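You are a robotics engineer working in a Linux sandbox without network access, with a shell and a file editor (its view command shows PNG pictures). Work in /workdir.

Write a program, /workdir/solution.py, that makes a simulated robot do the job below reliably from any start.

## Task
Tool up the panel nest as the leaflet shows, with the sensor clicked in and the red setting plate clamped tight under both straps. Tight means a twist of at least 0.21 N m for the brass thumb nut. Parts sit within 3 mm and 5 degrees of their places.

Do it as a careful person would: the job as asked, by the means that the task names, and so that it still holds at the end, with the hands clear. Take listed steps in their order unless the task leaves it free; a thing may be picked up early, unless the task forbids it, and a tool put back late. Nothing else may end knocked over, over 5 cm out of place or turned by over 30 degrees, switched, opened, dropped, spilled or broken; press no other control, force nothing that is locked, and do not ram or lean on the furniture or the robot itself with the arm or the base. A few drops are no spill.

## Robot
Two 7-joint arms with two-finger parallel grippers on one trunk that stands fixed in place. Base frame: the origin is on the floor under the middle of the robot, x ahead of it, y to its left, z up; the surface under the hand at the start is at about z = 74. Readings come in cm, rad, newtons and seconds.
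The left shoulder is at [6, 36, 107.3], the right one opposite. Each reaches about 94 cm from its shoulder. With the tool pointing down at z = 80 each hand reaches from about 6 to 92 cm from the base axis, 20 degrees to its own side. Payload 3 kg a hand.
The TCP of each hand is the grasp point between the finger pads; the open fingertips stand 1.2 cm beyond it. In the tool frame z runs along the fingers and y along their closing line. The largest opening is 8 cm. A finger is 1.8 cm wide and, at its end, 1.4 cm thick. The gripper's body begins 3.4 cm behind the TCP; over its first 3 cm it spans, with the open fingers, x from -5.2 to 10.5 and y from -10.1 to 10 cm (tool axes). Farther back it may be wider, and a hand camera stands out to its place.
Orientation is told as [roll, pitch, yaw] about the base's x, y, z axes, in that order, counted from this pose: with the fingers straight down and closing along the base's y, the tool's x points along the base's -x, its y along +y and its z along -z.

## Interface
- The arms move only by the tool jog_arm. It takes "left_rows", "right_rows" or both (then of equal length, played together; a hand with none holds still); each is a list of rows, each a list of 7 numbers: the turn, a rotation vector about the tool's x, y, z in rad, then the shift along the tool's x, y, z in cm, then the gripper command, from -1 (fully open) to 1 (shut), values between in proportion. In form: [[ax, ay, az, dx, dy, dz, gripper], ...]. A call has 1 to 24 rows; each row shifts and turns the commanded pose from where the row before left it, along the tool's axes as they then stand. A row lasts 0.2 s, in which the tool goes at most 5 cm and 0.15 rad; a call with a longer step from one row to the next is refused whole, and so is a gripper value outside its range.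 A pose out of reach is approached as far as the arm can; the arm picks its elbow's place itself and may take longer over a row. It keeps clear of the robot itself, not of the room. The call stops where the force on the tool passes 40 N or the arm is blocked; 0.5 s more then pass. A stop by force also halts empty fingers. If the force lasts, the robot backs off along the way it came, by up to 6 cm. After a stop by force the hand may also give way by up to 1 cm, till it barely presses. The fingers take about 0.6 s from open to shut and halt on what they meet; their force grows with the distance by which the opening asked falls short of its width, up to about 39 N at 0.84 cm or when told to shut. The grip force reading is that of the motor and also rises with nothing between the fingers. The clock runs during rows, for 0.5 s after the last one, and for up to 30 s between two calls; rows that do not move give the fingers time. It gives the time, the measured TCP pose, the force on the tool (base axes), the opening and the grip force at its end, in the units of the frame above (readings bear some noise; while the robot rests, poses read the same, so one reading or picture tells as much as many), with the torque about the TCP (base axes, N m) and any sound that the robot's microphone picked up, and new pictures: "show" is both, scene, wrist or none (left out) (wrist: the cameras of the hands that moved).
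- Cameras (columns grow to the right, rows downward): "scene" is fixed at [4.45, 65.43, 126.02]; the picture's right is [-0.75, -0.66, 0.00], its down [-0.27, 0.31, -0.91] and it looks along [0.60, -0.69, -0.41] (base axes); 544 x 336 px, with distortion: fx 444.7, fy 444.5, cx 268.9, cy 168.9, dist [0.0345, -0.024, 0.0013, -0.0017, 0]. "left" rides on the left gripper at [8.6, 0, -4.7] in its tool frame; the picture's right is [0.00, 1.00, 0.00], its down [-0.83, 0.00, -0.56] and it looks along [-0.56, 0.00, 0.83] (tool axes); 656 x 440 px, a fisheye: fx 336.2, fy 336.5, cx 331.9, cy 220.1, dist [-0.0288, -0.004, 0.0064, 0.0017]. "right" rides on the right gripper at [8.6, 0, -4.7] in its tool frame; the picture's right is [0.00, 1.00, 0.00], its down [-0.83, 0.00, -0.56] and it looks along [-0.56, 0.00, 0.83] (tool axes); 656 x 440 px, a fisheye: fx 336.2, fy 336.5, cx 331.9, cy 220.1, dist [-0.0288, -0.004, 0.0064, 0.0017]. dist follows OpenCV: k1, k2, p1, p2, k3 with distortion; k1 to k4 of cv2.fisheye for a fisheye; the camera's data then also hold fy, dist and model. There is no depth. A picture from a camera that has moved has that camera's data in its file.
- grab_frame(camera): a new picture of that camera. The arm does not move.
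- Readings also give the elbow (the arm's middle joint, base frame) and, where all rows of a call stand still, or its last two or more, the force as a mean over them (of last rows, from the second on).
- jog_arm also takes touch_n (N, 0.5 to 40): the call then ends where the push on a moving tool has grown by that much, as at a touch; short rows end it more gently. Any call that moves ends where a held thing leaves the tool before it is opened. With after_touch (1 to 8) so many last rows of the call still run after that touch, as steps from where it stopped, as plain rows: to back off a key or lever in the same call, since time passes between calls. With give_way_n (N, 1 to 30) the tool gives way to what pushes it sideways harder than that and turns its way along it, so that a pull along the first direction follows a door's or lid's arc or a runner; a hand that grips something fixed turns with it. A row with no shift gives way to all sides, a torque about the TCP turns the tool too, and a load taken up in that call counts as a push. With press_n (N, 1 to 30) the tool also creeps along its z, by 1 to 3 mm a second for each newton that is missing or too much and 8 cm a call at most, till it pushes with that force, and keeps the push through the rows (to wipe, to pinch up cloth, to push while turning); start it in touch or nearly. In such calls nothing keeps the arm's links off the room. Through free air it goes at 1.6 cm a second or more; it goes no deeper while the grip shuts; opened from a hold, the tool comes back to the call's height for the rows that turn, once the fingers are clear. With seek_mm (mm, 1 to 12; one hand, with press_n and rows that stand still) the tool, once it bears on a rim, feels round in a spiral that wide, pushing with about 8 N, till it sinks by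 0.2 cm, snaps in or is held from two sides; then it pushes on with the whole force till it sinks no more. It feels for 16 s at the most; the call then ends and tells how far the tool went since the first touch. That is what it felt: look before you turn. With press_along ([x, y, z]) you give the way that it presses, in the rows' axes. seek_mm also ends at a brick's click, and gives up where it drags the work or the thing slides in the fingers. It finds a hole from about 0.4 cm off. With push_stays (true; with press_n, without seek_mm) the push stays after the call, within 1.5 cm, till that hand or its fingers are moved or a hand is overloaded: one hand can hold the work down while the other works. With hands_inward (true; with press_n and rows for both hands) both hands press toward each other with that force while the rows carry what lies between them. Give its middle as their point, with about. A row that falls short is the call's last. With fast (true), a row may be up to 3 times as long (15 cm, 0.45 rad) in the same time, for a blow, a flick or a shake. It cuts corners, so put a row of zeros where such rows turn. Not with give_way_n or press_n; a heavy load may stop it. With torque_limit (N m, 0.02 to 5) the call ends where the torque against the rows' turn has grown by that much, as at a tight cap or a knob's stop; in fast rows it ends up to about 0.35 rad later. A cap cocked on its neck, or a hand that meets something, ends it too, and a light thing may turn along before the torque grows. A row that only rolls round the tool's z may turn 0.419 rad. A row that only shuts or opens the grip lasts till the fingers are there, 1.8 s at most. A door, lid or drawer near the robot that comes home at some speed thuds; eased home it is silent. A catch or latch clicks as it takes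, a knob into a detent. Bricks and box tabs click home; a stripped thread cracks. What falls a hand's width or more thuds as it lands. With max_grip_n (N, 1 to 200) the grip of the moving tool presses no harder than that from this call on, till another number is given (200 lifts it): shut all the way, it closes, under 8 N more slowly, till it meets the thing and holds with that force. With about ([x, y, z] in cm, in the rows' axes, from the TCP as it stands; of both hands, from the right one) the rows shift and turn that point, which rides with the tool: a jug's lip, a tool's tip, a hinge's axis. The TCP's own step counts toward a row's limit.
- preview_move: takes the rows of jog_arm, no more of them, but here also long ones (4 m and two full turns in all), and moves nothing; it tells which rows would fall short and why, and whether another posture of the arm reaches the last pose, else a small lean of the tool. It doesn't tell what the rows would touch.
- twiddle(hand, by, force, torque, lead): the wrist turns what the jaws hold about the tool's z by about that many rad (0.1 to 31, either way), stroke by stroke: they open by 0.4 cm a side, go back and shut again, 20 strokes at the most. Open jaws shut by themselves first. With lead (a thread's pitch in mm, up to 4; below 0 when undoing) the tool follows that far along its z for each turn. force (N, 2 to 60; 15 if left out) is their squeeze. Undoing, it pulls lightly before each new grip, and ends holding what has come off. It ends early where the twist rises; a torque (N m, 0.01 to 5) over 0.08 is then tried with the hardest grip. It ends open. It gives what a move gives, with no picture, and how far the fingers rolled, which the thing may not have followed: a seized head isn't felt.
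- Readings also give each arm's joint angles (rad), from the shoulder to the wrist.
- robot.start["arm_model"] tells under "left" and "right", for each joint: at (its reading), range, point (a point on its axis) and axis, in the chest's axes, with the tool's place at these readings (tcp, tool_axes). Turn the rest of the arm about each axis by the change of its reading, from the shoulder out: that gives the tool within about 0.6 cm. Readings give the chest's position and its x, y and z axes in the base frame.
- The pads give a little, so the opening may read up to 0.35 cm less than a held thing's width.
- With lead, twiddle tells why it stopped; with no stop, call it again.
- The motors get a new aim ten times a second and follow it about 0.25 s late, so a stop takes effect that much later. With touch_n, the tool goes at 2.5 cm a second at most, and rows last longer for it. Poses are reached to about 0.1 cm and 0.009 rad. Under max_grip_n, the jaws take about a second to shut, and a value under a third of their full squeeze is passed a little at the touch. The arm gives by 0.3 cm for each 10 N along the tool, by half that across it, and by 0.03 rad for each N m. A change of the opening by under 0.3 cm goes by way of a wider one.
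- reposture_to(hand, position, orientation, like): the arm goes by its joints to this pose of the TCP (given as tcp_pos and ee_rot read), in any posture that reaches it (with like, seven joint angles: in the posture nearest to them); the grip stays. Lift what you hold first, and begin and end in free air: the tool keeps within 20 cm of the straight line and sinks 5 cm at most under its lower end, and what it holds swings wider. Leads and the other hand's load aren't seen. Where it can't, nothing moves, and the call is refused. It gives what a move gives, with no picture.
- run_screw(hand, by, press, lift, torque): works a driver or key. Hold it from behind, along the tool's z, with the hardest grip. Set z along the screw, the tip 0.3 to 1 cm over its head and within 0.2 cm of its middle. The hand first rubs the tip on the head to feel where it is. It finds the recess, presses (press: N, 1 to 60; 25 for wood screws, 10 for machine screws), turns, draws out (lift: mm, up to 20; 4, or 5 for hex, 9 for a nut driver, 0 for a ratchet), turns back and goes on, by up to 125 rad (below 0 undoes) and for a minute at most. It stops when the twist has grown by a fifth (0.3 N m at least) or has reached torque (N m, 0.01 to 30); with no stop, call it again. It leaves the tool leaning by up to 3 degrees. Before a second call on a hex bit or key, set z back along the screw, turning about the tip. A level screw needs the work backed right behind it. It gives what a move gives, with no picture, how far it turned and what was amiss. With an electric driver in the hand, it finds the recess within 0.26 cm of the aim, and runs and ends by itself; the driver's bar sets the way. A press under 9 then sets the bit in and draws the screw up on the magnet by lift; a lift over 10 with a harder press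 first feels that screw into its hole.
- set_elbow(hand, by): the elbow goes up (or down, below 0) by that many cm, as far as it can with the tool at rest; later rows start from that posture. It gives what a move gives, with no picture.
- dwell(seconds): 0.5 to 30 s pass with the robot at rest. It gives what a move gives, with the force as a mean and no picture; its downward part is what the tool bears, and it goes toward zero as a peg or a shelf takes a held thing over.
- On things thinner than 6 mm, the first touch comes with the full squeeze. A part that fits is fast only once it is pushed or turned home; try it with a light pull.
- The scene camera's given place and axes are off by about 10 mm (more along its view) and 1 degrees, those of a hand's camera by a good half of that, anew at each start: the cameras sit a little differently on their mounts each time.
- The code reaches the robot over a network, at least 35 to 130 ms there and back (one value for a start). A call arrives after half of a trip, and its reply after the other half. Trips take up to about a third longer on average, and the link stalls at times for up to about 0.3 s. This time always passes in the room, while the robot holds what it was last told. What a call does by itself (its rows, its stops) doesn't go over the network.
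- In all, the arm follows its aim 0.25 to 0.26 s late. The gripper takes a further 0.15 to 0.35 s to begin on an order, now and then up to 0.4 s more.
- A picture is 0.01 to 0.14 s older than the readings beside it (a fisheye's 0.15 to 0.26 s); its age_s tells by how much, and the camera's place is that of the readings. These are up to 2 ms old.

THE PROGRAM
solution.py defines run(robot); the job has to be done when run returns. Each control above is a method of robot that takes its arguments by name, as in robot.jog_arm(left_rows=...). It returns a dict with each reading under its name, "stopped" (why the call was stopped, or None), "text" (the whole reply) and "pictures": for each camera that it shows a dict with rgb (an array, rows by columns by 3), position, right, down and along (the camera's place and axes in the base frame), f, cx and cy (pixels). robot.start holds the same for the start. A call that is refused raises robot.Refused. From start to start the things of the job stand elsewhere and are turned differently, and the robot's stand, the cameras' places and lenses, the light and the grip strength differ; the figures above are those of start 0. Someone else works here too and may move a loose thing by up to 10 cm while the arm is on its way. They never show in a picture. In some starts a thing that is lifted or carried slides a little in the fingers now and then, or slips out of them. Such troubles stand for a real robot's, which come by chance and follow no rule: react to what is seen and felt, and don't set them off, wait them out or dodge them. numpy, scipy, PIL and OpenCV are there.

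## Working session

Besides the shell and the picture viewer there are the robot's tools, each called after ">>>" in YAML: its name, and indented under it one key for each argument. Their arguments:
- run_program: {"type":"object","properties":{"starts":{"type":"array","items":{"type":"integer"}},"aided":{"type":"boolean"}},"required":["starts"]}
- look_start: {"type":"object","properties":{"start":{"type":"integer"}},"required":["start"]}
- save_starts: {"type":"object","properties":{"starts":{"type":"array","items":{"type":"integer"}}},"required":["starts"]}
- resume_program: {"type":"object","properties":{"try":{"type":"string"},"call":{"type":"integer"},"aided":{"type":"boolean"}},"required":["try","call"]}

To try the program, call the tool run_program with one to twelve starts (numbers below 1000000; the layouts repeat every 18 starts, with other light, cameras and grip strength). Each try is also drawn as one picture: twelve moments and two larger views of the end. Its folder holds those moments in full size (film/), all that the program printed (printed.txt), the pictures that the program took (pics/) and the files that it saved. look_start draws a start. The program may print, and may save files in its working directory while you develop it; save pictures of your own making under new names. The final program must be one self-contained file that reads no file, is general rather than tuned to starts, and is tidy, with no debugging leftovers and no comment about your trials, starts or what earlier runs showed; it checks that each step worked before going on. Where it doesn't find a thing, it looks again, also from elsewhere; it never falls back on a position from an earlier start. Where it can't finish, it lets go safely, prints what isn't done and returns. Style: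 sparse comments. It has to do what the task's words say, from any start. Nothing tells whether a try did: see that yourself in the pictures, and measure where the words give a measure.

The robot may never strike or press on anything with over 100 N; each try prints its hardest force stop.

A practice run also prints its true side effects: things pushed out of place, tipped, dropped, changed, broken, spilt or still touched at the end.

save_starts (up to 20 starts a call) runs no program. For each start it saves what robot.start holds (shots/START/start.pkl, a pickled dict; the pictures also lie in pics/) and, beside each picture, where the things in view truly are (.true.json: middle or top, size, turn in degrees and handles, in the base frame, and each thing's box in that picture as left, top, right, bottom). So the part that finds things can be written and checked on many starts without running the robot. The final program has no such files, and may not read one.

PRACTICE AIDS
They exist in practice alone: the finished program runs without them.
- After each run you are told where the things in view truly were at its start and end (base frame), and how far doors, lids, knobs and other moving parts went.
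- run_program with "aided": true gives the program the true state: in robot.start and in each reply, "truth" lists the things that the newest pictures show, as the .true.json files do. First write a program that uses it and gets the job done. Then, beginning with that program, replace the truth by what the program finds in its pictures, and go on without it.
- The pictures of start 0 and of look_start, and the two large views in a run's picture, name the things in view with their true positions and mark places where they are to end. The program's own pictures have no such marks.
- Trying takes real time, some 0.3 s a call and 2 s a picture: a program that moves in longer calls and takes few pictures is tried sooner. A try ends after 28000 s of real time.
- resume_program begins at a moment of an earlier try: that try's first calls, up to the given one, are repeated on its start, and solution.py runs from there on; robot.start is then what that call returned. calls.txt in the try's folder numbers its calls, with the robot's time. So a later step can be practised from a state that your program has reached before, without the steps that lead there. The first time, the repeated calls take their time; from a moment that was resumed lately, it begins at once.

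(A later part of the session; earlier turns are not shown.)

```bash
cd /workdir && ls && wc -l src/*.py dev/* 2>/dev/null; cat dev/build.sh; cat src/a_geom.py src/b_parts.py
```

```text
dev
pics
runs
shots
solution.py
src
start0
truth.py
   106 src/a_geom.py
   206 src/b_parts.py
   152 src/c_cam.py
   155 src/d_fit.py
   154 src/e_bench.py
   176 src/f_arm.py
    82 src/g_grip.py
   145 src/h_crew.py
   212 src/i_hands.py
   192 src/j_job.py
    69 dev/base0.py
     4 dev/build.sh
    53 dev/cal0.py
    40 dev/dims.py
    17 dev/e1.py
    32 dev/e2.py
    34 dev/e3.py
    14 dev/e4.py
     8 dev/ed.py
    48 dev/fits.pkl
     3 dev/lg
    45 dev/load.py
    11 dev/loose0.pkl
     5 dev/loose11.pkl
     7 dev/loose13.pkl
     7 dev/loose14.pkl
    11 dev/loose15.pkl
     6 dev/loose16.pkl
    10 dev/loose4.pkl
     9 dev/loose8.pkl
    25 dev/meas.py
    17 dev/mont.py
    13 dev/mv.py
    17 dev/pp.py
     6 dev/prof.py
    28 dev/rp.py
    17 dev/sm.py
    17 dev/t1.py
     9 dev/t2.py
    26 dev/t3.py
    39 dev/t4.py
   114 dev/tmp_arm.py
     9 dev/tr.py
    13 dev/x1.py
    23 dev/x2.py
    15 dev/x3.py
    65 dev/z_debug.py
  2466 total
#!/bin/sh
cd /workdir
if [ "$1" = final ]; then cat src/*.py > solution.py; else cat src/*.py dev/z_debug.py $1 > solution.py; fi
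python -c "import solution" && wc -l solution.py; rm -rf __pycache__
"""Tools up the panel nest: sensor, shoes, locators, setting plate, risers, straps, thumb nuts.

Lengths are in cm, angles in rad, poses are 4 x 4 matrices in the base frame.
"""
from contextlib import suppress
from dataclasses import dataclass, field
from functools import cached_property, lru_cache
from itertools import product

import cv2
import numpy as np
from scipy import ndimage
from scipy.optimize import least_squares
from scipy.spatial import ConvexHull
from scipy.spatial.transform import Rotation

PI = np.pi
X, Y, Z = np.eye(3)
DOWN = np.diag([-1.0, 1.0, -1.0])


class Trouble(Exception):
    """A step did not work out."""


class Lost(Trouble):
    """A part is not where it should be."""

    def __init__(self, message, where):
        super().__init__(message)
        self.where = where


# ---------------------------------------------------------------- geometry

def norm(v):
    return np.sqrt(np.einsum("...i,...i", v, v))


def cross(a, b):
    return a[..., [1, 2, 0]] * b[..., [2, 0, 1]] - a[..., [2, 0, 1]] * b[..., [1, 2, 0]]


def unit(v):
    v = np.asarray(v, float)
    return v / (norm(v)[..., None] + 1e-12)


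def turn(vector):
    return cv2.Rodrigues(np.asarray(vector, float))[0]


def turn_of(R):
    return Rotation.from_matrix(R[:3, :3]).as_rotvec()


def angle(a, b):
    return np.arccos(np.clip(unit(a) @ unit(b), -1, 1))


def swing(a, b):
    """The shortest rotation vector that takes direction a to direction b."""
    axis = cross(a, b)
    if norm(axis) < 1e-7:
        axis = cross(a, X if abs(a[0]) < 0.9 else Y)
    return unit(axis) * angle(a, b)


def wrap(a):
    return (a + PI) % (2 * PI) - PI


def pose(R=None, p=(0, 0, 0)):
    T = np.eye(4)
    if R is not None:
        T[:3, :3] = R[:3, :3]
    T[:3, 3] = p
    return T


def inv(T):
    return pose(T[:3, :3].T, -T[:3, 3] @ T[:3, :3])


def apply(T, points):
    return np.asarray(points, float) @ T[:3, :3].T + T[:3, 3]


def shifted(T, by):
    return pose(T, T[:3, 3] + by)


def turned(T, vector, about):
    R = turn(vector)
    return pose(R, about - R @ about) @ T


def heading(T):
    return np.arctan2(T[1, 0], T[0, 0])


def circle(radius, z, at=(0, 0), n=40):
    a = np.arange(n) * 2 * PI / n
    return np.c_[at[0] + radius * np.cos(a), at[1] + radius * np.sin(a), np.full(n, z)]


class Solid:
    """A convex body. `tinted` says that it shows the colour by which its part is found."""

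    def __init__(self, corners, tinted=True):
        self.corners, self.tinted = np.asarray(corners, float), tinted
        self.hull = ConvexHull(self.corners)
        self.planes = np.unique(self.hull.equations.round(5), axis=0)
        self.middle = (self.corners.min(0) + self.corners.max(0)) / 2
        self.radius = norm(self.corners - self.middle).max()

    def distance(self, points):
        return (points @ self.planes[:, :3].T + self.planes[:, 3]).max(-1)

    def entry(self, eye, rays):
        """The multiple of each ray at which it enters the body; infinite where it passes by."""
        rate = rays @ self.planes[:, :3].T
        at = -(self.planes[:, :3] @ eye + self.planes[:, 3]) / np.where(abs(rate) < 1e-9, 1e-9, rate)
        enter = np.where(rate <= -1e-9, at, 0).max(-1)
        return np.where(enter < np.where(rate > -1e-9, at, np.inf).min(-1), enter, np.inf)

    def edges(self, spacing):
        """Rows of: a point on an edge, the edge's direction, the normals of its two faces."""
        faces, normals = self.hull.simplices, self.hull.equations[:, :3]
        rows = []
        for i, neighbours in enumerate(self.hull.neighbors):
            for k, j in enumerate(neighbours):
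                if i < j and normals[i] @ normals[j] < 0.9999:
                    a, b = self.corners[np.delete(faces[i], k)]
                    n = max(1, int(norm(b - a) / spacing))
                    rows += [(a + (b - a) * (m + 0.5) / n, unit(b - a), normals[i], normals[j]) for m in range(n)]
        return np.array(rows)

    def skin(self, spacing):
        """Points spread over the surface."""
        points = [self.corners]
        for a, b, c in self.corners[self.hull.simplices]:
            n = int(2 * max(norm(a - b), norm(b - c), norm(c - a)) / spacing) + 1
            points.append([a + ((b - a) * i + (c - a) * j) / n for i in range(n + 1) for j in range(n + 1 - i)])
        points = np.vstack(points)
        thinned = points[np.unique((points / spacing).round(), axis=0, return_index=True)[1]]
        return np.vstack([thinned, self.edges(spacing)[:, 0]])


def box(xs, ys, zs, tinted=True):
    return Solid(list(product(xs, ys, zs)), tinted)


def rod(radius, z0, z1, at=(0, 0), bevel=0.0, tinted=True):
    rings = {(radius - bevel, z0), (radius, z0 + bevel), (radius, z1 - bevel), (radius - bevel, z1)}
    return Solid(np.vstack([circle(r, z, at, 36 if radius > 0.6 else 16) for r, z in sorted(rings)]), tinted)


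TINTED, PLAIN, BORE = range(3)


@dataclass(eq=False)
class Kind:
    """A sort of thing. Its frame has z up and its origin on the face on which it is seated."""
    name: str
    colour: str
    solids: list
    rests: list = field(default_factory=lambda: [-Z])  # which way is down when it lies loose
    bores: list = field(default_factory=list)  # dark discs round the z axis: radius, z, facing
    round: bool = False
    spacing: float = 0.15

    def __post_init__(self):
        edges = [solid.edges(self.spacing) for solid in self.solids]
        self.edges = np.vstack(edges)
        self.sorts = np.concatenate([np.full(len(e), TINTED if s.tinted else PLAIN)
                                     for e, s in zip(edges, self.solids)])
        self.corners = np.vstack([solid.corners for solid in self.solids])
        self.low, self.high = self.corners.min(0), self.corners.max(0)
        self.middle = np.mean([solid.middle for solid in self.solids if solid.tinted], 0)
        self.radius = norm(self.corners - self.middle).max()

    @cached_property
    def skin(self):
        return np.vstack([solid.skin(min(1.0, 2.5 * self.spacing)) for solid in self.solids])

    @cached_property
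    def slices(self):
        """Patches of the surface, small enough to stay convex in a fisheye picture."""
        patches = []
        for points in (solid.skin(0.8) for solid in self.solids):
            for cell in np.unique((points / 6).round(), axis=0):
                patches.append(points[abs(points - 6 * cell).max(1) < 4])
        return patches

    def distance(self, points):
        return np.min([solid.distance(points) for solid in self.solids], 0)

    def entry(self, eye, rays):
        return np.min([solid.entry(eye, rays) for solid in self.solids], 0)

    def outline(self, eye):
        """The contour seen from `eye`: its points, their outward directions and their sorts."""
        points, along, first, second = self.edges.transpose(1, 0, 2)
        sight = points - eye
        rim = ((first * sight).sum(1) < 0) != ((second * sight).sum(1) < 0)
        out = unit(cross(along[rim], sight[rim]))
        out *= np.sign((out * (first + second)[rim]).sum(1))[:, None]
        points, sorts = points[rim], self.sorts[rim]
        for radius, z, facing in self.bores:
            if facing * unit(eye - z * Z)[2] > 0.3:
                points = np.vstack([points, circle(radius, z + 0.01 * facing, n=20)])
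                out, sorts = np.vstack([out, circle(1, 0, n=20)]), np.r_[sorts, [BORE] * 20]
        shown = np.ones(len(points), bool)
        for solid in self.solids:
            entry = solid.entry(eye, points + 0.03 * out - eye)
            alike = sorts == (TINTED if solid.tinted else PLAIN)
            shown &= np.where(alike, np.isinf(entry), entry > 1)
        return points[shown], out[shown], sorts[shown]

    def resting(self, R, over, level):
        """Its pose with orientation R, its middle above `over` and its lowest point on `level`."""
        p = np.r_[over[:2] - (R @ self.middle)[:2], level - (self.corners @ R[2]).min()]
        return pose(R, p)


@dataclass(eq=False)
class Thing:
    kind: Kind
    T: np.ndarray
    score: float = 1.0

    @cached_property
    def middle(self):
        return apply(self.T, self.kind.middle)

    @property
    def tilt(self):
        return angle(self.T[:3, 2], Z)

    @property
    def lowest(self):
        return apply(self.T, self.kind.corners)[:, 2].min()

    def gap(self, points, horizon=2.0):
        """The least distance from the points, counted up to the horizon."""
        near = apply(inv(self.T), points)
        near = near[((near > self.kind.low - horizon) & (near < self.kind.high + horizon)).all(-1)]
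        return self.kind.distance(near).min() if len(near) else horizon

    def entry(self, eye, rays):
        return self.kind.entry(apply(inv(self.T), eye), rays @ self.T[:3, :3])

    def same_as(self, other):
        return self.kind is other.kind and norm(self.middle - other.middle) < self.kind.radius

    def twist_from(self, T):
        """The angle by which it is turned out of that pose, as far as one can tell."""
        return angle(T[:3, 2], self.T[:3, 2]) if self.kind.round else norm(turn_of(inv(T) @ self.T))


def in_line(things, eye, point, radius=0.0):
    """Those of the things that may hide a ball round the point from the eye."""
    aside = norm(cross(np.reshape([thing.middle for thing in things], (-1, 3)) - eye, unit(point - eye)))
    return [thing for thing, distance in zip(things, aside) if distance < thing.kind.radius + radius]


# ---------------------------------------------------------------- the parts and the nest

LEG = np.array([(x, y, z) for x, z in ((0.02, 0.02), (1.18, 0.02), (1.18, 1.98), (0.37, 1.98), (0.02, 1.7))
                for y in (-1.78, 1.18)])
DOWELS = (0.6, -1.1), (-1.1, 0.6)

SENSOR = Kind("sensor", "yellow", [rod(0.8, 0, 1.0, bevel=0.06), rod(0.5, -1.0, 0, bevel=0.08, tinted=False)],
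              [-Z, Z, X], [(0.44, 1.0, 1)], round=True)
SHOE = Kind("lifter shoe", "pale", [rod(0.85, 0, 1.2, bevel=0.08), rod(0.4, -1.1, 0, bevel=0.08, tinted=False)],
            [-Z, Z, X], round=True)
LOCATOR = Kind("corner locator", "blue",
               [Solid(LEG), Solid(LEG[:, [1, 0, 2]])] + [rod(0.28, -1.0, 0, at, 0.08, False) for at in DOWELS],
               [unit([0.332, 0.332, -0.883]), X, Y, unit([-1, -1, 0]), Z, -Z])
PLATE = Kind("setting plate", "red", [box((-4.5, 4.5), (-6, 6), (0, 0.8)), rod(0.6, 0.8, 1.6, tinted=False),
                                      rod(1.26, 1.6, 3.22, bevel=0.2, tinted=False)], spacing=0.3)
RISER = Kind("clamp riser", "pale", [rod(0.98, 2.05, 2.1), rod(1.0, 0, 2.02, tinted=False)],
             [-Z, X], [(0.5, 2.1, 1), (0.5, 0, -1)], round=True)
STRAP = Kind("strap clamp", "orange", [box((-1.39, 4.59), (-1, 1), (0.02, 0.97))],
             [-Z, Y], [(0.46, 0.98, 1), (0.46, 0, -1)], spacing=0.2)
NUT = Kind("thumb nut", "yellow", [rod(1.4, 0.6, 1.8, bevel=0.1), rod(0.75, 0, 0.6)],
           [-Z, Z, X, unit([1, 0, -1])], [(0.45, 1.8, 1), (0.45, 0, -1)], round=True)
KINDS = SENSOR, SHOE, LOCATOR, PLATE, RISER, STRAP, NUT

NEST_HEIGHT, STUD_AT, STUD_TOP = 2.0, 9.5, 4.6
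NEST_HOLES = np.array([(0, 0, 0)] + [(a * x, b * y, 0) for x, y in ((2.0, 3.4), (3.43, 6.62), (5.12, 4.93))
                                     for a, b in product((1, -1), repeat=2)])
NEST = Kind("nest", "dark", [box((-7.5, 7.5), (-12, 12), (-NEST_HEIGHT, 0))], spacing=2)
SCREW = Kind("screw", "pale", [rod(0.5, 0, 0.35)])
STUD = Kind("stud", "pale", [rod(0.4, 0, STUD_TOP)])
RACKS = Kind("racks", "pale", [box((-3.95, -1.05), (16.4, 40.5), (-NEST_HEIGHT, -0.5)),
                               box((3.6, 8.5), (15.8, 41.1), (-NEST_HEIGHT, -0.5))], spacing=2)
LEAFLET = Kind("leaflet", "pale",
               [Solid([(x, y, z) for x, z in side for y in (-half, half)]) for half, side in
                ((21.6, ((-0.3, 0), (14.5, 27.2), (0.6, 0))), (21.6, ((0.6, 0), (13, 22.5), (20, 0))))], spacing=1)


def fingers(opening):
    """Both fingers in the tool's frame: pad, shank and root of each."""
    sections = (((0.87, 0, 1.45, 1.2), (0.87, 0, 1.5, -0.52)),
                ((0.9, 0.95, 1.5, -0.52), (1.05, 1.75, 2.65, -2.3)),
                ((1.05, 1.1, 2.65, -2.3), (1.05, 1.1, 2.65, -3.4)))
    return [Solid([(s * x, side * (opening / 2 + y), z) for x, inner, outer, z in section
                   for s in (-1, 1) for y in (inner, outer)]) for side in (-1, 1) for section in sections]
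```

```bash
cd /workdir && cat src/c_cam.py src/d_fit.py
```

```text
# ---------------------------------------------------------------- cameras

CAMERA_MOUNT = pose(np.array([[0, -0.8271, -0.562], [1, 0, 0], [0, -0.562, 0.8271]]), (8.6, 0, -4.7))


class View:
    """A picture of a hand's fisheye camera, with the hand's pose at that moment."""

    def __init__(self, arm, picture):
        self.arm, self.tool, self.opening = arm, arm.T, arm.opening
        self.rgb = np.ascontiguousarray(picture["rgb"], np.uint8)
        self.focal = np.array([picture["f"], picture.get("fy", picture["f"])])
        self.middle = np.array([picture["cx"], picture["cy"]])
        self.lens = np.r_[np.asarray(picture["dist"], float)[3::-1], 1.0]
        self.fixtures, self.tints, self.tellings = [], {}, {}

    @property
    def T(self):
        return self.tool @ self.arm.mount

    @property
    def eye(self):
        return self.T[:3, 3]

    @cached_property
    def image(self):
        return balanced(self.rgb)

    @cached_property
    def free(self):
        """1 where neither the hand itself nor the lens's rim hides the room."""
        rows, columns = np.indices(self.rgb.shape[:2])
        mask = (np.hypot(columns - self.middle[0], rows - self.middle[1]) < 0.53 * self.rgb.shape[1]).astype(np.uint8)
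        mask[[0, -1]] = mask[:, [0, -1]] = 0
        for solid in fingers(self.opening):
            self.blank(mask, apply(self.tool, solid.corners))
        return cv2.erode(mask, np.ones((5, 5))).astype(np.float32)

    def blank(self, mask, points):
        points = points[unit(points - self.eye) @ self.T[:3, 2] > 0.2]
        if len(points) > 2:
            cv2.fillConvexPoly(mask, cv2.convexHull(self.project(points).round().astype(np.int32)), 0)

    def tint(self, colour):
        if colour not in self.tints:
            self.tints[colour] = tint_map(self.image, colour)
        return self.tints[colour]

    def telling(self, colour):
        """1 where that colour would mean a part, 0 where a fixture or the hand may show it."""
        pale = colour == "pale"
        if pale not in self.tellings:
            mask = np.ones(self.rgb.shape[:2], np.uint8)
            for fixture in self.fixtures:
                if fixture.kind is LEAFLET or pale and fixture.kind.colour == "pale":
                    for piece in fixture.kind.slices:
                        self.blank(mask, apply(fixture.T, piece))
            self.tellings[pale] = cv2.erode(mask, np.ones((5, 5))) * self.free
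        return self.tellings[pale]

    def project(self, points):
        q = apply(inv(self.T), points)
        r = np.hypot(q[..., 0], q[..., 1]) + 1e-12
        t = np.minimum(np.arctan2(r, q[..., 2]), 1.6)
        return q[..., :2] * (t * np.polyval(self.lens, t * t) / r)[..., None] * self.focal + self.middle

    def rays(self, pixels):
        xy = (np.asarray(pixels, float) - self.middle) / self.focal
        t = d = norm(xy) + 1e-12
        for _ in range(6):
            t = d / np.polyval(self.lens, t * t)
        local = np.concatenate([xy * (np.sin(t) / d)[..., None], np.cos(t)[..., None]], -1)
        return local @ self.T[:3, :3].T

    def on_level(self, pixels, z):
        rays = self.rays(pixels)
        return self.eye + rays * ((z - self.eye[2]) / np.minimum(rays[..., 2], -1e-3))[..., None]


def sample(image, pixels, method=cv2.INTER_LINEAR):
    pixels = np.asarray(pixels, np.float32)
    if pixels.ndim == 2:
        return sample(image, pixels[None], method)[0]
    return cv2.remap(image, pixels[..., 0], pixels[..., 1], method)


def peak_offset(before, top, after):
    return np.clip(0.5 * (before - after) / np.minimum(before - 2 * top + after, -1e-9), -1, 1)


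def find_rings(view, middle, span, step):
    """Middles of the bright rings that lie on the level of `middle`, within `span` of it."""
    ticks = np.arange(-span, span, step)
    grid = np.stack([*np.meshgrid(ticks, ticks, indexing="ij"), np.zeros((len(ticks),) * 2)], -1) + middle
    grey = sample(view.rgb, view.project(grid), cv2.INTER_CUBIC).mean(-1).astype(np.float32)
    n = int(round(1.1 / step))
    r = np.hypot(*np.mgrid[-n:n + 1, -n:n + 1]) * step
    match = np.max([cv2.matchTemplate(grey, np.exp(-((r - r0) / 0.13) ** 2).astype(np.float32),
                                      cv2.TM_CCOEFF_NORMED) for r0 in (0.45, 0.55, 0.67)], 0)
    contrast = (ndimage.maximum_filter(grey, 2 * n) - ndimage.uniform_filter(grey, 2 * n))[n:-n, n:-n]
    tops = (match == ndimage.maximum_filter(match, n)) & (match > 0.6) & (contrast > 15)
    i, j = np.nonzero(tops[1:-1, 1:-1])
    i, j = i + 1, j + 1
    rings = grid[i + n, j + n]
    rings[:, 0] += step * peak_offset(match[i - 1, j], match[i, j], match[i + 1, j])
    rings[:, 1] += step * peak_offset(match[i, j - 1], match[i, j], match[i, j + 1])
    return rings


def match_holes(rings, facing=0.0):
    """Pairs rings with the nest's holes: (hole numbers, their rings, the nest's pose), or None."""
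    seen = rings[:, 0] + 1j * rings[:, 1]
    holes = NEST_HOLES[:, 0] + 1j * NEST_HOLES[:, 1]
    best = None
    for middle, other, hole in product(seen, seen, holes[1:5]):
        factor = (other - middle) / hole
        if abs(abs(factor) - 1) > 0.15 or abs(wrap(np.angle(factor) - facing)) > PI / 2:
            continue
        gaps = abs(middle + factor * holes[:, None] - seen)
        found = np.nonzero(gaps.min(1) < 0.35)[0]
        score = len(found) - gaps.min(1)[found].mean()
        if len(found) >= 9 and (best is None or score > best[0]):
            T = pose(turn(Z * np.angle(factor)), (middle.real, middle.imag, rings[0, 2]))
            best = score, found, rings[gaps.argmin(1)[found]], T
    return best and best[1:]


def calibrate(views, arms, nest):
    """Fits the nest's pose and both cameras' mounts to the holes; gives the pose."""
    sightings = []
    for view in views:
        match = match_holes(find_rings(view, nest[:3, 3], 11, 0.06), heading(nest))
        if match:
            sightings.append((view, NEST_HOLES[match[0]], view.project(match[1])))
    if not sightings:
        raise Trouble("the nest's holes were not seen")

    def unpack(x):
        for arm, e in zip(arms, x[4:].reshape(-1, 6)):
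            arm.mount = CAMERA_MOUNT @ pose(turn(e[3:] / 50), e[:3])
        return pose(turn(Z * x[3]), x[:3])

    def misses(x):
        T = unpack(x)
        return np.concatenate([(view.project(apply(T, holes)) - pixels).ravel()
                               for view, holes, pixels in sightings] + [0.1 * x[4:]])

    first = np.r_[nest[:3, 3], heading(nest), np.zeros(6 * len(arms))]
    fit = least_squares(misses, first, loss="soft_l1", f_scale=0.3)
    return unpack(fit.x)


# ---------------------------------------------------------------- finding things in pictures

LEVEL_MOVES = np.eye(6)[[0, 1, 5]]


def ramp(value, zero, one):
    return np.clip((value - zero) / (one - zero), 0, 1)


def balanced(rgb):
    """The picture with its colours scaled so that the bench mat always looks the same."""
    rgb = cv2.GaussianBlur(rgb.astype(np.float32), (0, 0), 0.6) + 1
    r, g, b = rgb[::4, ::4].reshape(-1, 3).T
    mat = (g > 1.18 * r) & (b > 1.1 * r) & (b < 1.3 * g) & (g > 40)
    seen = np.median(np.c_[r, g, b][mat], 0) if mat.sum() > 200 else np.array([85, 118, 118])
    return rgb * (np.array([0.72, 1, 1]) / seen).astype(np.float32)


def tint_map(image, colour):
    """How well each pixel shows the colour, from 0 to 1."""
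    r, g, b = image.transpose(2, 0, 1)
    if colour == "blue":
        return ramp(b / g, 1.25, 1.6) * ramp(b - r, 0.12, 0.25)
    if colour == "pale":
        return ramp(r / g, 0.8, 0.9) * ramp(np.minimum(r, b), 0.62, 0.85) * ramp(abs(r / b - 1), 0.45, 0.3)
    warm = ramp(b / np.maximum(r, g), 0.7, 0.5) * ramp(np.maximum(r, g) - b, 0.08, 0.18)
    hue = (g - b) / np.maximum(r - b, 0.01)
    if colour == "red":
        return warm * ramp(hue, 0.25, 0.15)
    if colour == "orange":
        return warm * ramp(hue, 0.2, 0.3) * ramp(hue, 0.66, 0.6)
    return warm * ramp(hue, 0.56, 0.62)


def contour(thing, view, others):
    """The unhidden contour of a thing in a view: points, outward steps, sorts, pixels, pixel normals."""
    points, out, sorts = thing.kind.outline(apply(inv(thing.T), view.eye))
    points, out = apply(thing.T, points), out @ thing.T[:3, :3].T
    pixels = view.project(points)
    shown = sample(view.free, pixels, cv2.INTER_NEAREST) > 0
    for other in in_line(others, view.eye, thing.middle, thing.kind.radius):
        shown &= other.entry(view.eye, points - view.eye) > 0.97
    points, out, sorts, pixels = points[shown], out[shown], sorts[shown], pixels[shown]
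    along = np.where((sorts == BORE)[:, None], cross(out, thing.T[:3, 2]), unit(cross(out, points - view.eye)))
    normals = unit(view.project(points + 0.01 * along) - pixels)[:, ::-1] * (1, -1)
    normals *= np.sign((normals * (view.project(points + 0.01 * out) - pixels)).sum(1))[:, None]
    return points, sorts, pixels, normals


def seek_edges(thing, view, others, reach):
    """Looks across the contour, `reach` cm to either side, for the picture's edges.

    Gives the contour's points, each one's pixel shift per cm of motion, the edge's offset in pixels,
    its strength, and how much the picture could tell there.
    """
    points, sorts, pixels, normals = contour(thing, view, others)
    if not len(points):
        return np.zeros((0, 3)), np.zeros((0, 3)), *np.zeros((3, 0))
    width = max(2.0, reach * view.focal[0] / norm(thing.middle - view.eye))
    steps = np.arange(-int(width) - 3, int(width) + 4.0)
    line = pixels[:, None] + normals[:, None] * steps[:, None]
    colour = thing.kind.colour
    rgb, tint, telling = sample(view.image, line), sample(view.tint(colour), line), sample(view.telling(colour), line)
    slope = norm(rgb[:, 3:-1] - rgb[:, 1:-3])
    fitting = np.where((sorts == TINTED)[:, None], tint[:, :-4] * (1 - tint[:, 4:] * (0.5 + 0.5 * telling[:, 4:])), 1)
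    crest = (slope[:, 1:-1] >= slope[:, :-2]) & (slope[:, 1:-1] > slope[:, 2:])
    strength = (slope / (slope + 0.1) * np.minimum(1, 1.6 * fitting))[:, 1:-1] * crest * (slope[:, 1:-1] > 0.06)
    n, best = np.arange(len(points)), (strength * np.exp(-0.5 * (steps[3:-3] / width) ** 2)).argmax(1)
    offsets = steps[3:-3][best] + peak_offset(slope[n, best], slope[n, best + 1], slope[n, best + 2])
    rates = ((view.project(points[:, None] + 0.01 * np.eye(3)) - pixels[:, None]) * normals[:, None]).sum(-1) / 0.01
    worth = np.choose(sorts, [0.3 + 0.7 * telling[:, len(steps) // 2 + 2], 0.5, 0.7])
    return points, rates, offsets, strength[n, best], worth


def refine(thing, views, others, reaches=(0.4, 0.3, 0.2, 0.15, 0.1, 0.1, 0.07), freedoms=None):
    """Moves the thing's model onto the edges in the views. `freedoms` are the allowed twists about its middle."""
    freedoms = np.eye(6) if freedoms is None else np.asarray(freedoms)
    thing = Thing(thing.kind, thing.T, 0.0)
    for reach in reaches:
        found = [seek_edges(thing, view, others, reach) for view in views]
        points, rates, offsets, strength, worth = map(np.concatenate, zip(*found))
        if (strength * worth).sum() < 5:
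            return thing
        J = np.c_[rates, cross(points - thing.middle, rates)] @ freedoms.T
        scale = np.maximum(0.5, 0.3 * reach * norm(rates))
        step = np.zeros(len(freedoms))
        for loosening in (3, 1.5, 1):
            weights = strength ** 2 * worth / (1 + ((offsets - J @ step) / (loosening * scale)) ** 2)
            step = np.linalg.solve((J.T * weights) @ J + 40 * np.eye(len(step)), (J.T * weights) @ offsets)
        twist = step @ freedoms
        thing = Thing(thing.kind, shifted(turned(thing.T, twist[3:], thing.middle), twist[:3]), 0.0)
    return Thing(thing.kind, thing.T, agreement(thing, views, others))


def agreement(thing, views, others):
    """The share of the thing's contour that the views confirm."""
    found = [seek_edges(thing, view, others, 0.07) for view in views]
    _, rates, offsets, strength, worth = map(np.concatenate, zip(*found))
    near = np.exp(-0.5 * (offsets / np.maximum(0.9, 0.05 * norm(rates))) ** 2)
    return (near * ramp(strength, 0.1, 0.55) * worth).sum() / (worth.sum() + 3)


def resting_poses(kind, over, level):
    for down in kind.rests:
        R = turn(swing(down, -Z))
        yaws = [0] if kind.round and abs(down[2]) > 0.99 else np.arange(24) * PI / 12
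        for yaw in yaws:
            yield kind.resting(turn(Z * yaw) @ R, over, level)


def slide_to_colour(thing, views, others):
    """Slides the model on its level to where its contour best encloses its colour."""
    span = 0.35 * thing.kind.radius + 0.2
    shifts = np.array([(x, y, 0) for x, y in product(np.linspace(-span, span, 9), repeat=2)])
    total, count = np.zeros(len(shifts)), 10
    for view in views:
        _, sorts, pixels, normals = contour(thing, view, others)
        if not (sorts == TINTED).any():
            continue
        gap = normals[sorts == TINTED] * max(1.5, 0.2 * span * view.focal[0] / norm(thing.middle - view.eye))
        pixels = pixels[sorts == TINTED] + (view.project(thing.middle + shifts) - view.project(thing.middle))[:, None]
        tint, telling = view.tint(thing.kind.colour), view.telling(thing.kind.colour)
        total += ((sample(tint, pixels - gap) - sample(tint, pixels + gap)) * sample(telling, pixels + gap)).sum(1)
        count += len(gap)
    return Thing(thing.kind, shifted(thing.T, shifts[total.argmax()]), total.max() / count)


def recognise(kinds, spot, level, views, others):
    """The part of one of the kinds, in whatever way it lies, that best explains what is seen at the spot."""
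    fits = []
    for kind in kinds:
        guesses = sorted((slide_to_colour(Thing(kind, T), views[:3], others)
                          for T in resting_poses(kind, spot, level)), key=lambda guess: -guess.score)
        kept = []
        for guess in guesses:
            if guess.score > max(0.12, 0.6 * guesses[0].score) and len(kept) < 7 and \
                    all(guess.twist_from(other.T) > 0.7 for other in kept):
                kept.append(guess)
        fits += [refine(guess, views, others, np.array([4, 3, 2, 1.5, 1, 1, 0.7]) * max(0.1, 0.03 * kind.radius))
                 for guess in kept]
    return max((settled(fit, level, views, others) for fit in fits), key=lambda fit: fit.score, default=None)


def settled(fit, level, views, others):
    """The fit laid exactly as such a part rests on the level, where the views allow that."""
    down = min(apply(pose(fit.T), fit.kind.rests), key=lambda d: d[2])
    if angle(down, -Z) < 0.25:
        flat = Thing(fit.kind, turned(fit.T, swing(down, -Z), fit.middle))
        flat = refine(flat, views, others, (0.15, 0.1, 0.07), np.eye(6)[[0, 1, 2, 5]])
        if flat.score > fit.score - 0.08 and abs(flat.lowest - level) < 0.3:
            laid = Thing(fit.kind, shifted(flat.T, Z * (level - flat.lowest)))
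            return Thing(fit.kind, refine(laid, views, others, (0.2, 0.15), LEVEL_MOVES).T, flat.score)
    return Thing(fit.kind, fit.T, fit.score - 0.06 - 0.5 * max(0, level - 0.2 - fit.lowest))
```

```bash
cd /workdir && cat src/e_bench.py src/f_arm.py
```

```text
# ---------------------------------------------------------------- what is known of the bench

SURE = 0.45  # the share of a contour that a picture must confirm


class Bench:
    """The fixtures, the parts that lie loose, those that are in their places, and the places to fill next."""

    def __init__(self, nest):
        self.nest, self.level = nest, nest[2, 3] - NEST_HEIGHT
        self.studs = [Thing(STUD, nest @ pose(p=side * STUD_AT * Y)) for side in (1, -1)]
        self.bases = [Thing(NEST, nest), Thing(RACKS, nest)]
        self.fixtures = self.bases + self.studs + [Thing(SCREW, nest @ pose(p=at))
                                                   for at in product((-6.5, 6.5), (-11, 11), (0,))]
        self.loose, self.placed, self.wanted = [], [], []
        self.due = list(KINDS)

    def things(self, but=()):
        return [thing for thing in self.fixtures + self.placed + self.loose if thing not in but]

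    def gap(self, points, but=(), horizon=2.0):
        points = points.reshape(-1, 3)
        low, high = points.min(0) - horizon, points.max(0) + horizon
        near = [thing for thing in self.things(but)
                if norm(np.clip(thing.middle, low, high) - thing.middle) < thing.kind.radius]
        return min([horizon, points[:, 2].min() - self.level] + [thing.gap(points, horizon) for thing in near])

    def ground(self, points):
        """The height of the broad surface under each point."""
        points = np.asarray(points, float)
        heights = np.full(points.shape[:-1], self.level)
        for base in self.bases + [thing for thing in self.placed + self.loose if thing.kind is PLATE]:
            local = apply(inv(base.T), points)[..., :2]
            for solid in (solid for solid in base.kind.solids if solid.tinted):
                over = ((local > solid.corners.min(0)[:2]) & (local < solid.corners.max(0)[:2])).all(-1)
                heights = np.where(over, apply(base.T, solid.corners)[:, 2].max(), heights)
        return heights

    def free_spot(self, side, radius):
        """A place on the mat with much room round it, within easy reach of the arm on that side."""
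        spots = np.array(list(product(np.arange(44, 72, 3), side * np.arange(-6, 46, 3), [self.level + 0.5])))
        room = np.min([thing.kind.distance(apply(inv(thing.T), spots)) for thing in self.things()], 0) - radius
        return spots[np.argmax(np.minimum(room, 8) - 0.05 * norm(spots - (50, 20 * side, self.level)))]

    def find_leaflet(self, views):
        """Matches the lower border of the leaflet's face, somewhere behind the nest."""
        border = [(y * Y, -X) for y in np.linspace(-20, 20, 9)]
        border += [(h * unit([14.5, 0, 26.5]) + side * 21 * Y, side * Y) for h in (1, 3, 5, 7) for side in (1, -1)]
        best = self.nest @ pose(p=(24, 0, -NEST_HEIGHT))
        for step, counts in ((1.2, (10, 20, 8)), (0.4, (4, 4, 4))):
            poses = np.array([best @ pose(turn(Z * yaw / 22), (x, y, 0))
                              for x, y, yaw in product(*(step * np.arange(-n, n + 1) for n in counts))])
            pairs = [(point - step * out, point + step * out) for point, out in border]
            points = np.einsum("nij,mkj->knmi", poses[:, :3, :3], pairs) + poses[:, None, :3, 3]
            votes = 0
            for view in views:
                inner, outer = view.project(points)
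                seen = sample(view.free, inner) * sample(view.free, outer)
                votes = votes + ((sample(view.tint("pale"), inner) - sample(view.tint("pale"), outer)) * seen).sum(1)
            if votes.max() < 8:
                raise Trouble("the leaflet was not seen")
            best = poses[votes.argmax()]
        self.fixtures.append(Thing(LEAFLET, best))

    def sees(self, view, point, but=()):
        """Whether the point lies unhidden in the view."""
        return sample(view.free, view.project(point[None]))[0] > 0.5 and all(
            thing.entry(view.eye, point - view.eye) > 0.98 for thing in in_line(self.things(but), view.eye, point))

    def best_views(self, views, point, but=()):
        near = sorted((view for view in views if self.sees(view, point, but)), key=lambda v: norm(v.eye - point))
        return [view for view in near[:4] if norm(view.eye - point) < 65]

    def spots(self, views, around, spans):
        """Places near `around` at which the views agree on a part's colour: (kinds, cells), the largest first."""
        step = 0.4
        xs, ys = (np.arange(c - span, c + span, step) for c, span in zip(around, spans))
        floor = np.stack([*np.meshgrid(xs, ys, indexing="ij"), np.zeros((len(xs), len(ys)))], -1)
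        floor[..., 2] = self.ground(floor)
        grid = floor[:, :, None] + np.outer((0.6, 1.3, 2.05), Z)
        pixels = [view.project(grid).reshape(len(xs), -1, 2).astype(np.float32) for view in views]
        nearness = [ramp(norm(grid - view.eye), 75, 20) for view in views]
        for (view, near), base in product(zip(views, nearness), self.bases):
            beside = norm(grid - base.middle) < base.kind.radius + 4
            near[beside] *= base.entry(view.eye, grid[beside] - view.eye) > 1
        nearness = [near.reshape(len(xs), -1) for near in nearness]
        found = []
        for colour in sorted({kind.colour for kind in self.due}):
            kinds = [kind for kind in self.due if kind.colour == colour]
            size = max(kind.radius for kind in kinds)
            weights = [sample(view.telling(colour), p) * near for view, p, near in zip(views, pixels, nearness)]
            votes = sum(sample(view.tint(colour), p) * w for view, p, w in zip(views, pixels, weights))
            filled = (votes > 0.66 * sum(weights)) & (sum(weights) > 0.75)
            labels, _ = ndimage.label(filled.reshape(grid.shape[:3]), np.ones((3, 3, 3)))
            for n, window in enumerate(ndimage.find_objects(labels), 1):
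                cells = grid[window][labels[window] == n]
                if len(cells) >= 2 * size ** 2 and np.ptp(cells, axis=0).max() < 5 * size:
                    found.append((kinds, cells))
        return sorted(found, key=lambda spot: -len(spot[1]))

    def at_place(self, place, views):
        """The part as it sits in or over that place, as far as the views show one."""
        kind, others = place.kind, [thing for thing in self.things() if not thing.same_as(place)]
        freedoms = [np.r_[Z, 0, 0, 0]] + [np.r_[cross(Z, place.middle - place.T[:3, 3]), Z]] * (kind is STRAP)
        fit = refine(place, views, others, (0.2, 0.15, 0.1, 0.07), freedoms)
        if fit.score < 0.6:
            for height, yaw in product((0, 0.4, 0.8), np.arange(24 if kind is STRAP else 1) * PI / 12):
                guess = Thing(kind, place.T @ pose(turn(Z * yaw), Z * height))
                guess = refine(guess, views, others, freedoms=freedoms if len(views) < 2 or yaw else None)
                fit = guess if guess.score > fit.score + 0.1 else fit
        return fit

    def check_place(self, place, views):
        """Notes whether the place is filled, or a part is stuck on its way there."""
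        fit = self.at_place(place, views)
        if fit.score > SURE:
            self.loose = [thing for thing in self.loose if not thing.same_as(fit)]
            if norm(fit.middle - place.middle) < 0.22 and fit.twist_from(place.T) < 0.12:
                self.wanted.remove(place)
                self.placed.append(place)
            elif len(views) > 1:
                self.loose.append(fit)

    def update(self, views, around, spans):
        """Brings the loose parts within the spans round a point up to date with the views."""
        for view in views:
            view.fixtures = self.fixtures
        for place in [place for place in self.wanted if (abs(place.middle - around)[:2] < spans).all()]:
            self.check_place(place, views)
        for thing in [thing for thing in self.loose if (abs(thing.middle - around)[:2] < spans).all()]:
            chosen = self.best_views(views, thing.middle, [thing])
            if len(chosen) >= 2:
                self.loose.remove(thing)
                fit = refine(thing, chosen, self.things())
                fit = settled(fit, self.ground(fit.middle), chosen, self.things())
                if fit.score > max(0.62, thing.score - 0.1):
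                    self.loose.append(fit)
        for kinds, cells in self.spots(views, around, spans):
            for _ in range(3):
                whole = len(cells)
                for thing in self.placed + self.loose:
                    cells = cells[thing.kind.distance(apply(inv(thing.T), cells)) > 0.45]
                if len(cells) < max(4, 0.15 * whole):
                    break
                spot = cells.mean(0)
                chosen = self.best_views(views, spot)
                fit = recognise(kinds, spot, self.ground(spot), chosen, self.things()) if len(chosen) > 1 else None
                if fit and fit.score > SURE and self.gap(fit.middle[None]) > 0:
                    self.loose.append(fit)
                else:
                    axis = np.linalg.svd(cells - spot, full_matrices=False)[2][0]
                    cells = cells[(cells - spot) @ axis > (0 if np.ptp((cells - spot) @ axis) > 3 else np.inf)]


# ---------------------------------------------------------------- the arms

HAND = Kind("hand", "pale", [
    Solid([(a * x, b * y, z) for x, y, z in ((2.0, 10.2, -3.4), (2.2, 10.4, -10), (3.1, 3.2, -7.5), (3.2, 3.2, -11.5))
           for a, b in product((1, -1), repeat=2)]),
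    box((-5.2, -2.9), (-1.55, 1.55), (-8, -4.4)),
    Solid([(x, y, z) for x, z in ((7.4, -6.1), (9.3, -4.7), (11, -7), (9.2, -8.5), (3, -9.5)) for y in (-1.4, 1.4)]),
    rod(4.6, -22, -11.5), box((-3, 3), (0, 9), (-17, -11.5))], spacing=0.4)


@lru_cache(200)
def jaws(opening):
    return Kind("jaws", "dark", fingers(opening))


def tool_pose(p, yaw=0.0, pitch=0.0):
    return pose(turn(Z * yaw) @ turn(Y * pitch) @ DOWN, p)


def viewpoint(target, distance, yaw, pitch, sight):
    """The hand's pose from which its camera has the target at `sight` in the picture."""
    T = tool_pose((0, 0, 0), yaw, pitch)
    return shifted(T, target - apply(T @ CAMERA_MOUNT, unit([*sight, 1]) * distance))


def lean_of(T):
    return swing(-Z, T[:3, 2])


def yaw_of(T):
    return heading(turn(-lean_of(T)) @ T[:3, :3] @ DOWN)


def way(A, B, step, laps=0, eased=False):
    """Poses from A on to B; with laps = 1 the hand turns the long way round."""
    spin = wrap(yaw_of(B) - yaw_of(A))
    spin -= laps * np.copysign(2 * PI, spin)
    lean, yaw, sway, shift = lean_of(A), yaw_of(A), lean_of(B) - lean_of(A), B[:3, 3] - A[:3, 3]
    length = max(norm(shift) / step, (abs(spin) + norm(sway)) / 0.145)
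    steps = [0.4, *np.ones(int(max(0, length - 0.45))), 0.6, 0.3, 0.15] if eased else np.ones(int(length) + 1)
    return [pose(turn(lean + f * sway) @ turn(Z * (yaw + f * spin)) @ DOWN, A[:3, 3] + f * shift)
            for f in np.cumsum(steps) / sum(steps)]


class Arm:
    def __init__(self, robot, side):
        self.robot, self.side = robot, side
        self.outward = 1 if side == "left" else -1
        model = robot.start["arm_model"][side]
        chest = pose(np.array(robot.start["chest axes"], float).T, robot.start["chest position"])
        self.zero, self.limits = np.array(model["at"]), np.array(model["range"])
        self.pivots, self.axes = apply(chest, model["point"]), unit(np.array(model["axis"]) @ chest[:3, :3].T)
        self.zero_tool = chest @ pose(np.array(model["tool_axes"], float).T, model["tcp"])
        self.rest = tool_pose((42, 50 * self.outward, 102), 0, 0.2)
        self.mount, self.grip = CAMERA_MOUNT, -1.0
        self.held = None  # the part in the fingers, posed in the tool's frame
        self.partner, self.heard = None, ""
        self.read(robot.start)

    def read(self, reply):
        def get(name):
            return np.array(reply[f"{self.side}_{name}"], float)
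        self.T = pose(Rotation.from_euler("xyz", get("ee_rot")).as_matrix() @ DOWN, get("tcp_pos"))
        self.force, self.moment, self.joints = get("force"), get("moment"), get("joint angles")
        self.opening = float(get("opening"))

    @property
    def load(self):
        return Thing(self.held.kind, self.T @ self.held.T)

    @property
    def resting(self):
        return norm((self.T - self.rest)[:3, 3]) < 3

    def chain(self, joints):
        """The tool's pose, and each joint's pivot and axis."""
        R, p, pivots, axes = np.eye(3), np.zeros(3), [], []
        for pivot, axis, change in zip(self.pivots, self.axes, joints - self.zero):
            pivots.append(R @ pivot + p)
            axes.append(R @ axis)
            R = R @ turn(axis * change)
            p = pivots[-1] - R @ pivot
        return pose(R, p) @ self.zero_tool, np.array(pivots), np.array(axes)

    def follow(self, joints, poses):
        """The joint angles with which the arm passes through the poses, or None where it cannot."""
        passed = []
        for T in poses:
            for _ in range(10):
                now, pivots, axes = self.chain(joints)
                miss = np.r_[(T[:3, 3] - now[:3, 3]) / 40, cv2.Rodrigues(T[:3, :3] @ now[:3, :3].T)[0].ravel()]
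                if norm(miss) < 0.01:
                    break
                J = np.hstack([cross(axes, now[:3, 3] - pivots) / 40, axes]).T
                joints = joints + J.T @ np.linalg.solve(J @ J.T + 0.002 * np.eye(6), miss)
            else:
                return None
            passed.append(joints)
        return np.array(passed)

    def slack(self, joints):
        """How far the joints stay from their stops, and the elbow from being stretched."""
        return min((joints - self.limits[:, 0]).min(), (self.limits[:, 1] - joints).min(), joints[..., 3].min() - 0.55)

    def posture(self, T):
        """The joint angles for a pose, coming from the arm's first posture, or None."""
        unspun = pose(turn(lean_of(T)) @ DOWN, T[:3, 3])
        passed = self.follow(self.zero, way(self.zero_tool, unspun, 5)[::-3][::-1])
        if passed is None:
            return None
        joints, middle = passed[-1].copy(), self.limits[6].mean()
        joints[6] = middle + wrap(joints[6] + yaw_of(T) * np.sign(self.axes[6, 2]) - middle)
        return joints if self.slack(joints) > 0.12 else None

    def bulk(self, joints):
        """Middles of balls of about 6 cm radius: seven that fill the links, four that fill the hand."""
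        T, pivots, _ = self.chain(joints)
        return np.vstack([np.linspace(pivots[3], pivots[4], 5),
                          apply(T, [(0, 0, -23), (0, 0, -17), (0, -7, -7), (0, 7, -7), (0, 0, -4), (7, 0, -8)])])

    def order(self, control, **arguments):
        try:
            reply = getattr(self.robot, control)(**arguments)
        except self.robot.Refused as refusal:
            raise Trouble(f"refused: {refusal}") from None
        self.read(reply)
        self.partner.read(reply)
        self.heard += str(reply.get("heard", ""))
        for arm in (self, self.partner):
            if arm.held and arm.opening < 0.3:
                part, arm.held = arm.load, None
                raise Lost(f"the {part.kind.name} slipped out of the fingers", part.middle)
        return reply

    def jog(self, rows, **options):
        rows = [[*map(float, row), self.grip] for row in rows]
        reply = self.order("jog_arm", **{self.side + "_rows": rows}, **options)
        if reply["stopped"] and not options.keys() & {"touch_n", "press_n", "torque_limit"}:
            raise Trouble(reply["stopped"])
        return reply

    def wait(self, rows=2, **options):
        return self.jog(np.zeros((rows, 6)), **options)

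    def move(self, T, step=4.8, laps=0, **options):
        """Goes straight to the pose; tells whether a touch ended the move before that."""
        poses = [self.T] + way(self.T, T, step, laps, eased=step > 2)
        rows = [np.r_[turn_of(D), D[:3, 3]] for D in (inv(a) @ b for a, b in zip(poses, poses[1:]))]
        for first in range(0, len(rows), 24):
            if self.jog(rows[first:first + 24], **options)["stopped"]:
                return True
        if norm(self.T[:3, 3] - T[:3, 3]) > 1.5 or norm(turn_of(inv(self.T) @ T)) > 0.1:
            raise Trouble(f"the {self.side} arm fell short of its aim")
        return False

    def settle(self, T):
        for _ in range(3):
            if norm(self.T[:3, 3] - T[:3, 3]) > 0.12 or norm(turn_of(inv(self.T) @ T)) > 0.015:
                self.move(T, 1.0)

    def press(self, force, **options):
        """Pushes straight down."""
        return self.wait(5, press_n=force, press_along=(-self.T[2, :3]).tolist(), **options)

    def set_opening(self, opening):
        self.grip = float(np.clip(1 - opening / 4, -1, 1))
        for _ in range(3):
            before = self.opening
            self.wait(3)
            if abs(self.opening - opening) < 0.15 or abs(self.opening - before) < 0.03:
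                break

    def look(self):
        return View(self, self.wait(1, show="wrist")["pictures"][self.side])
```

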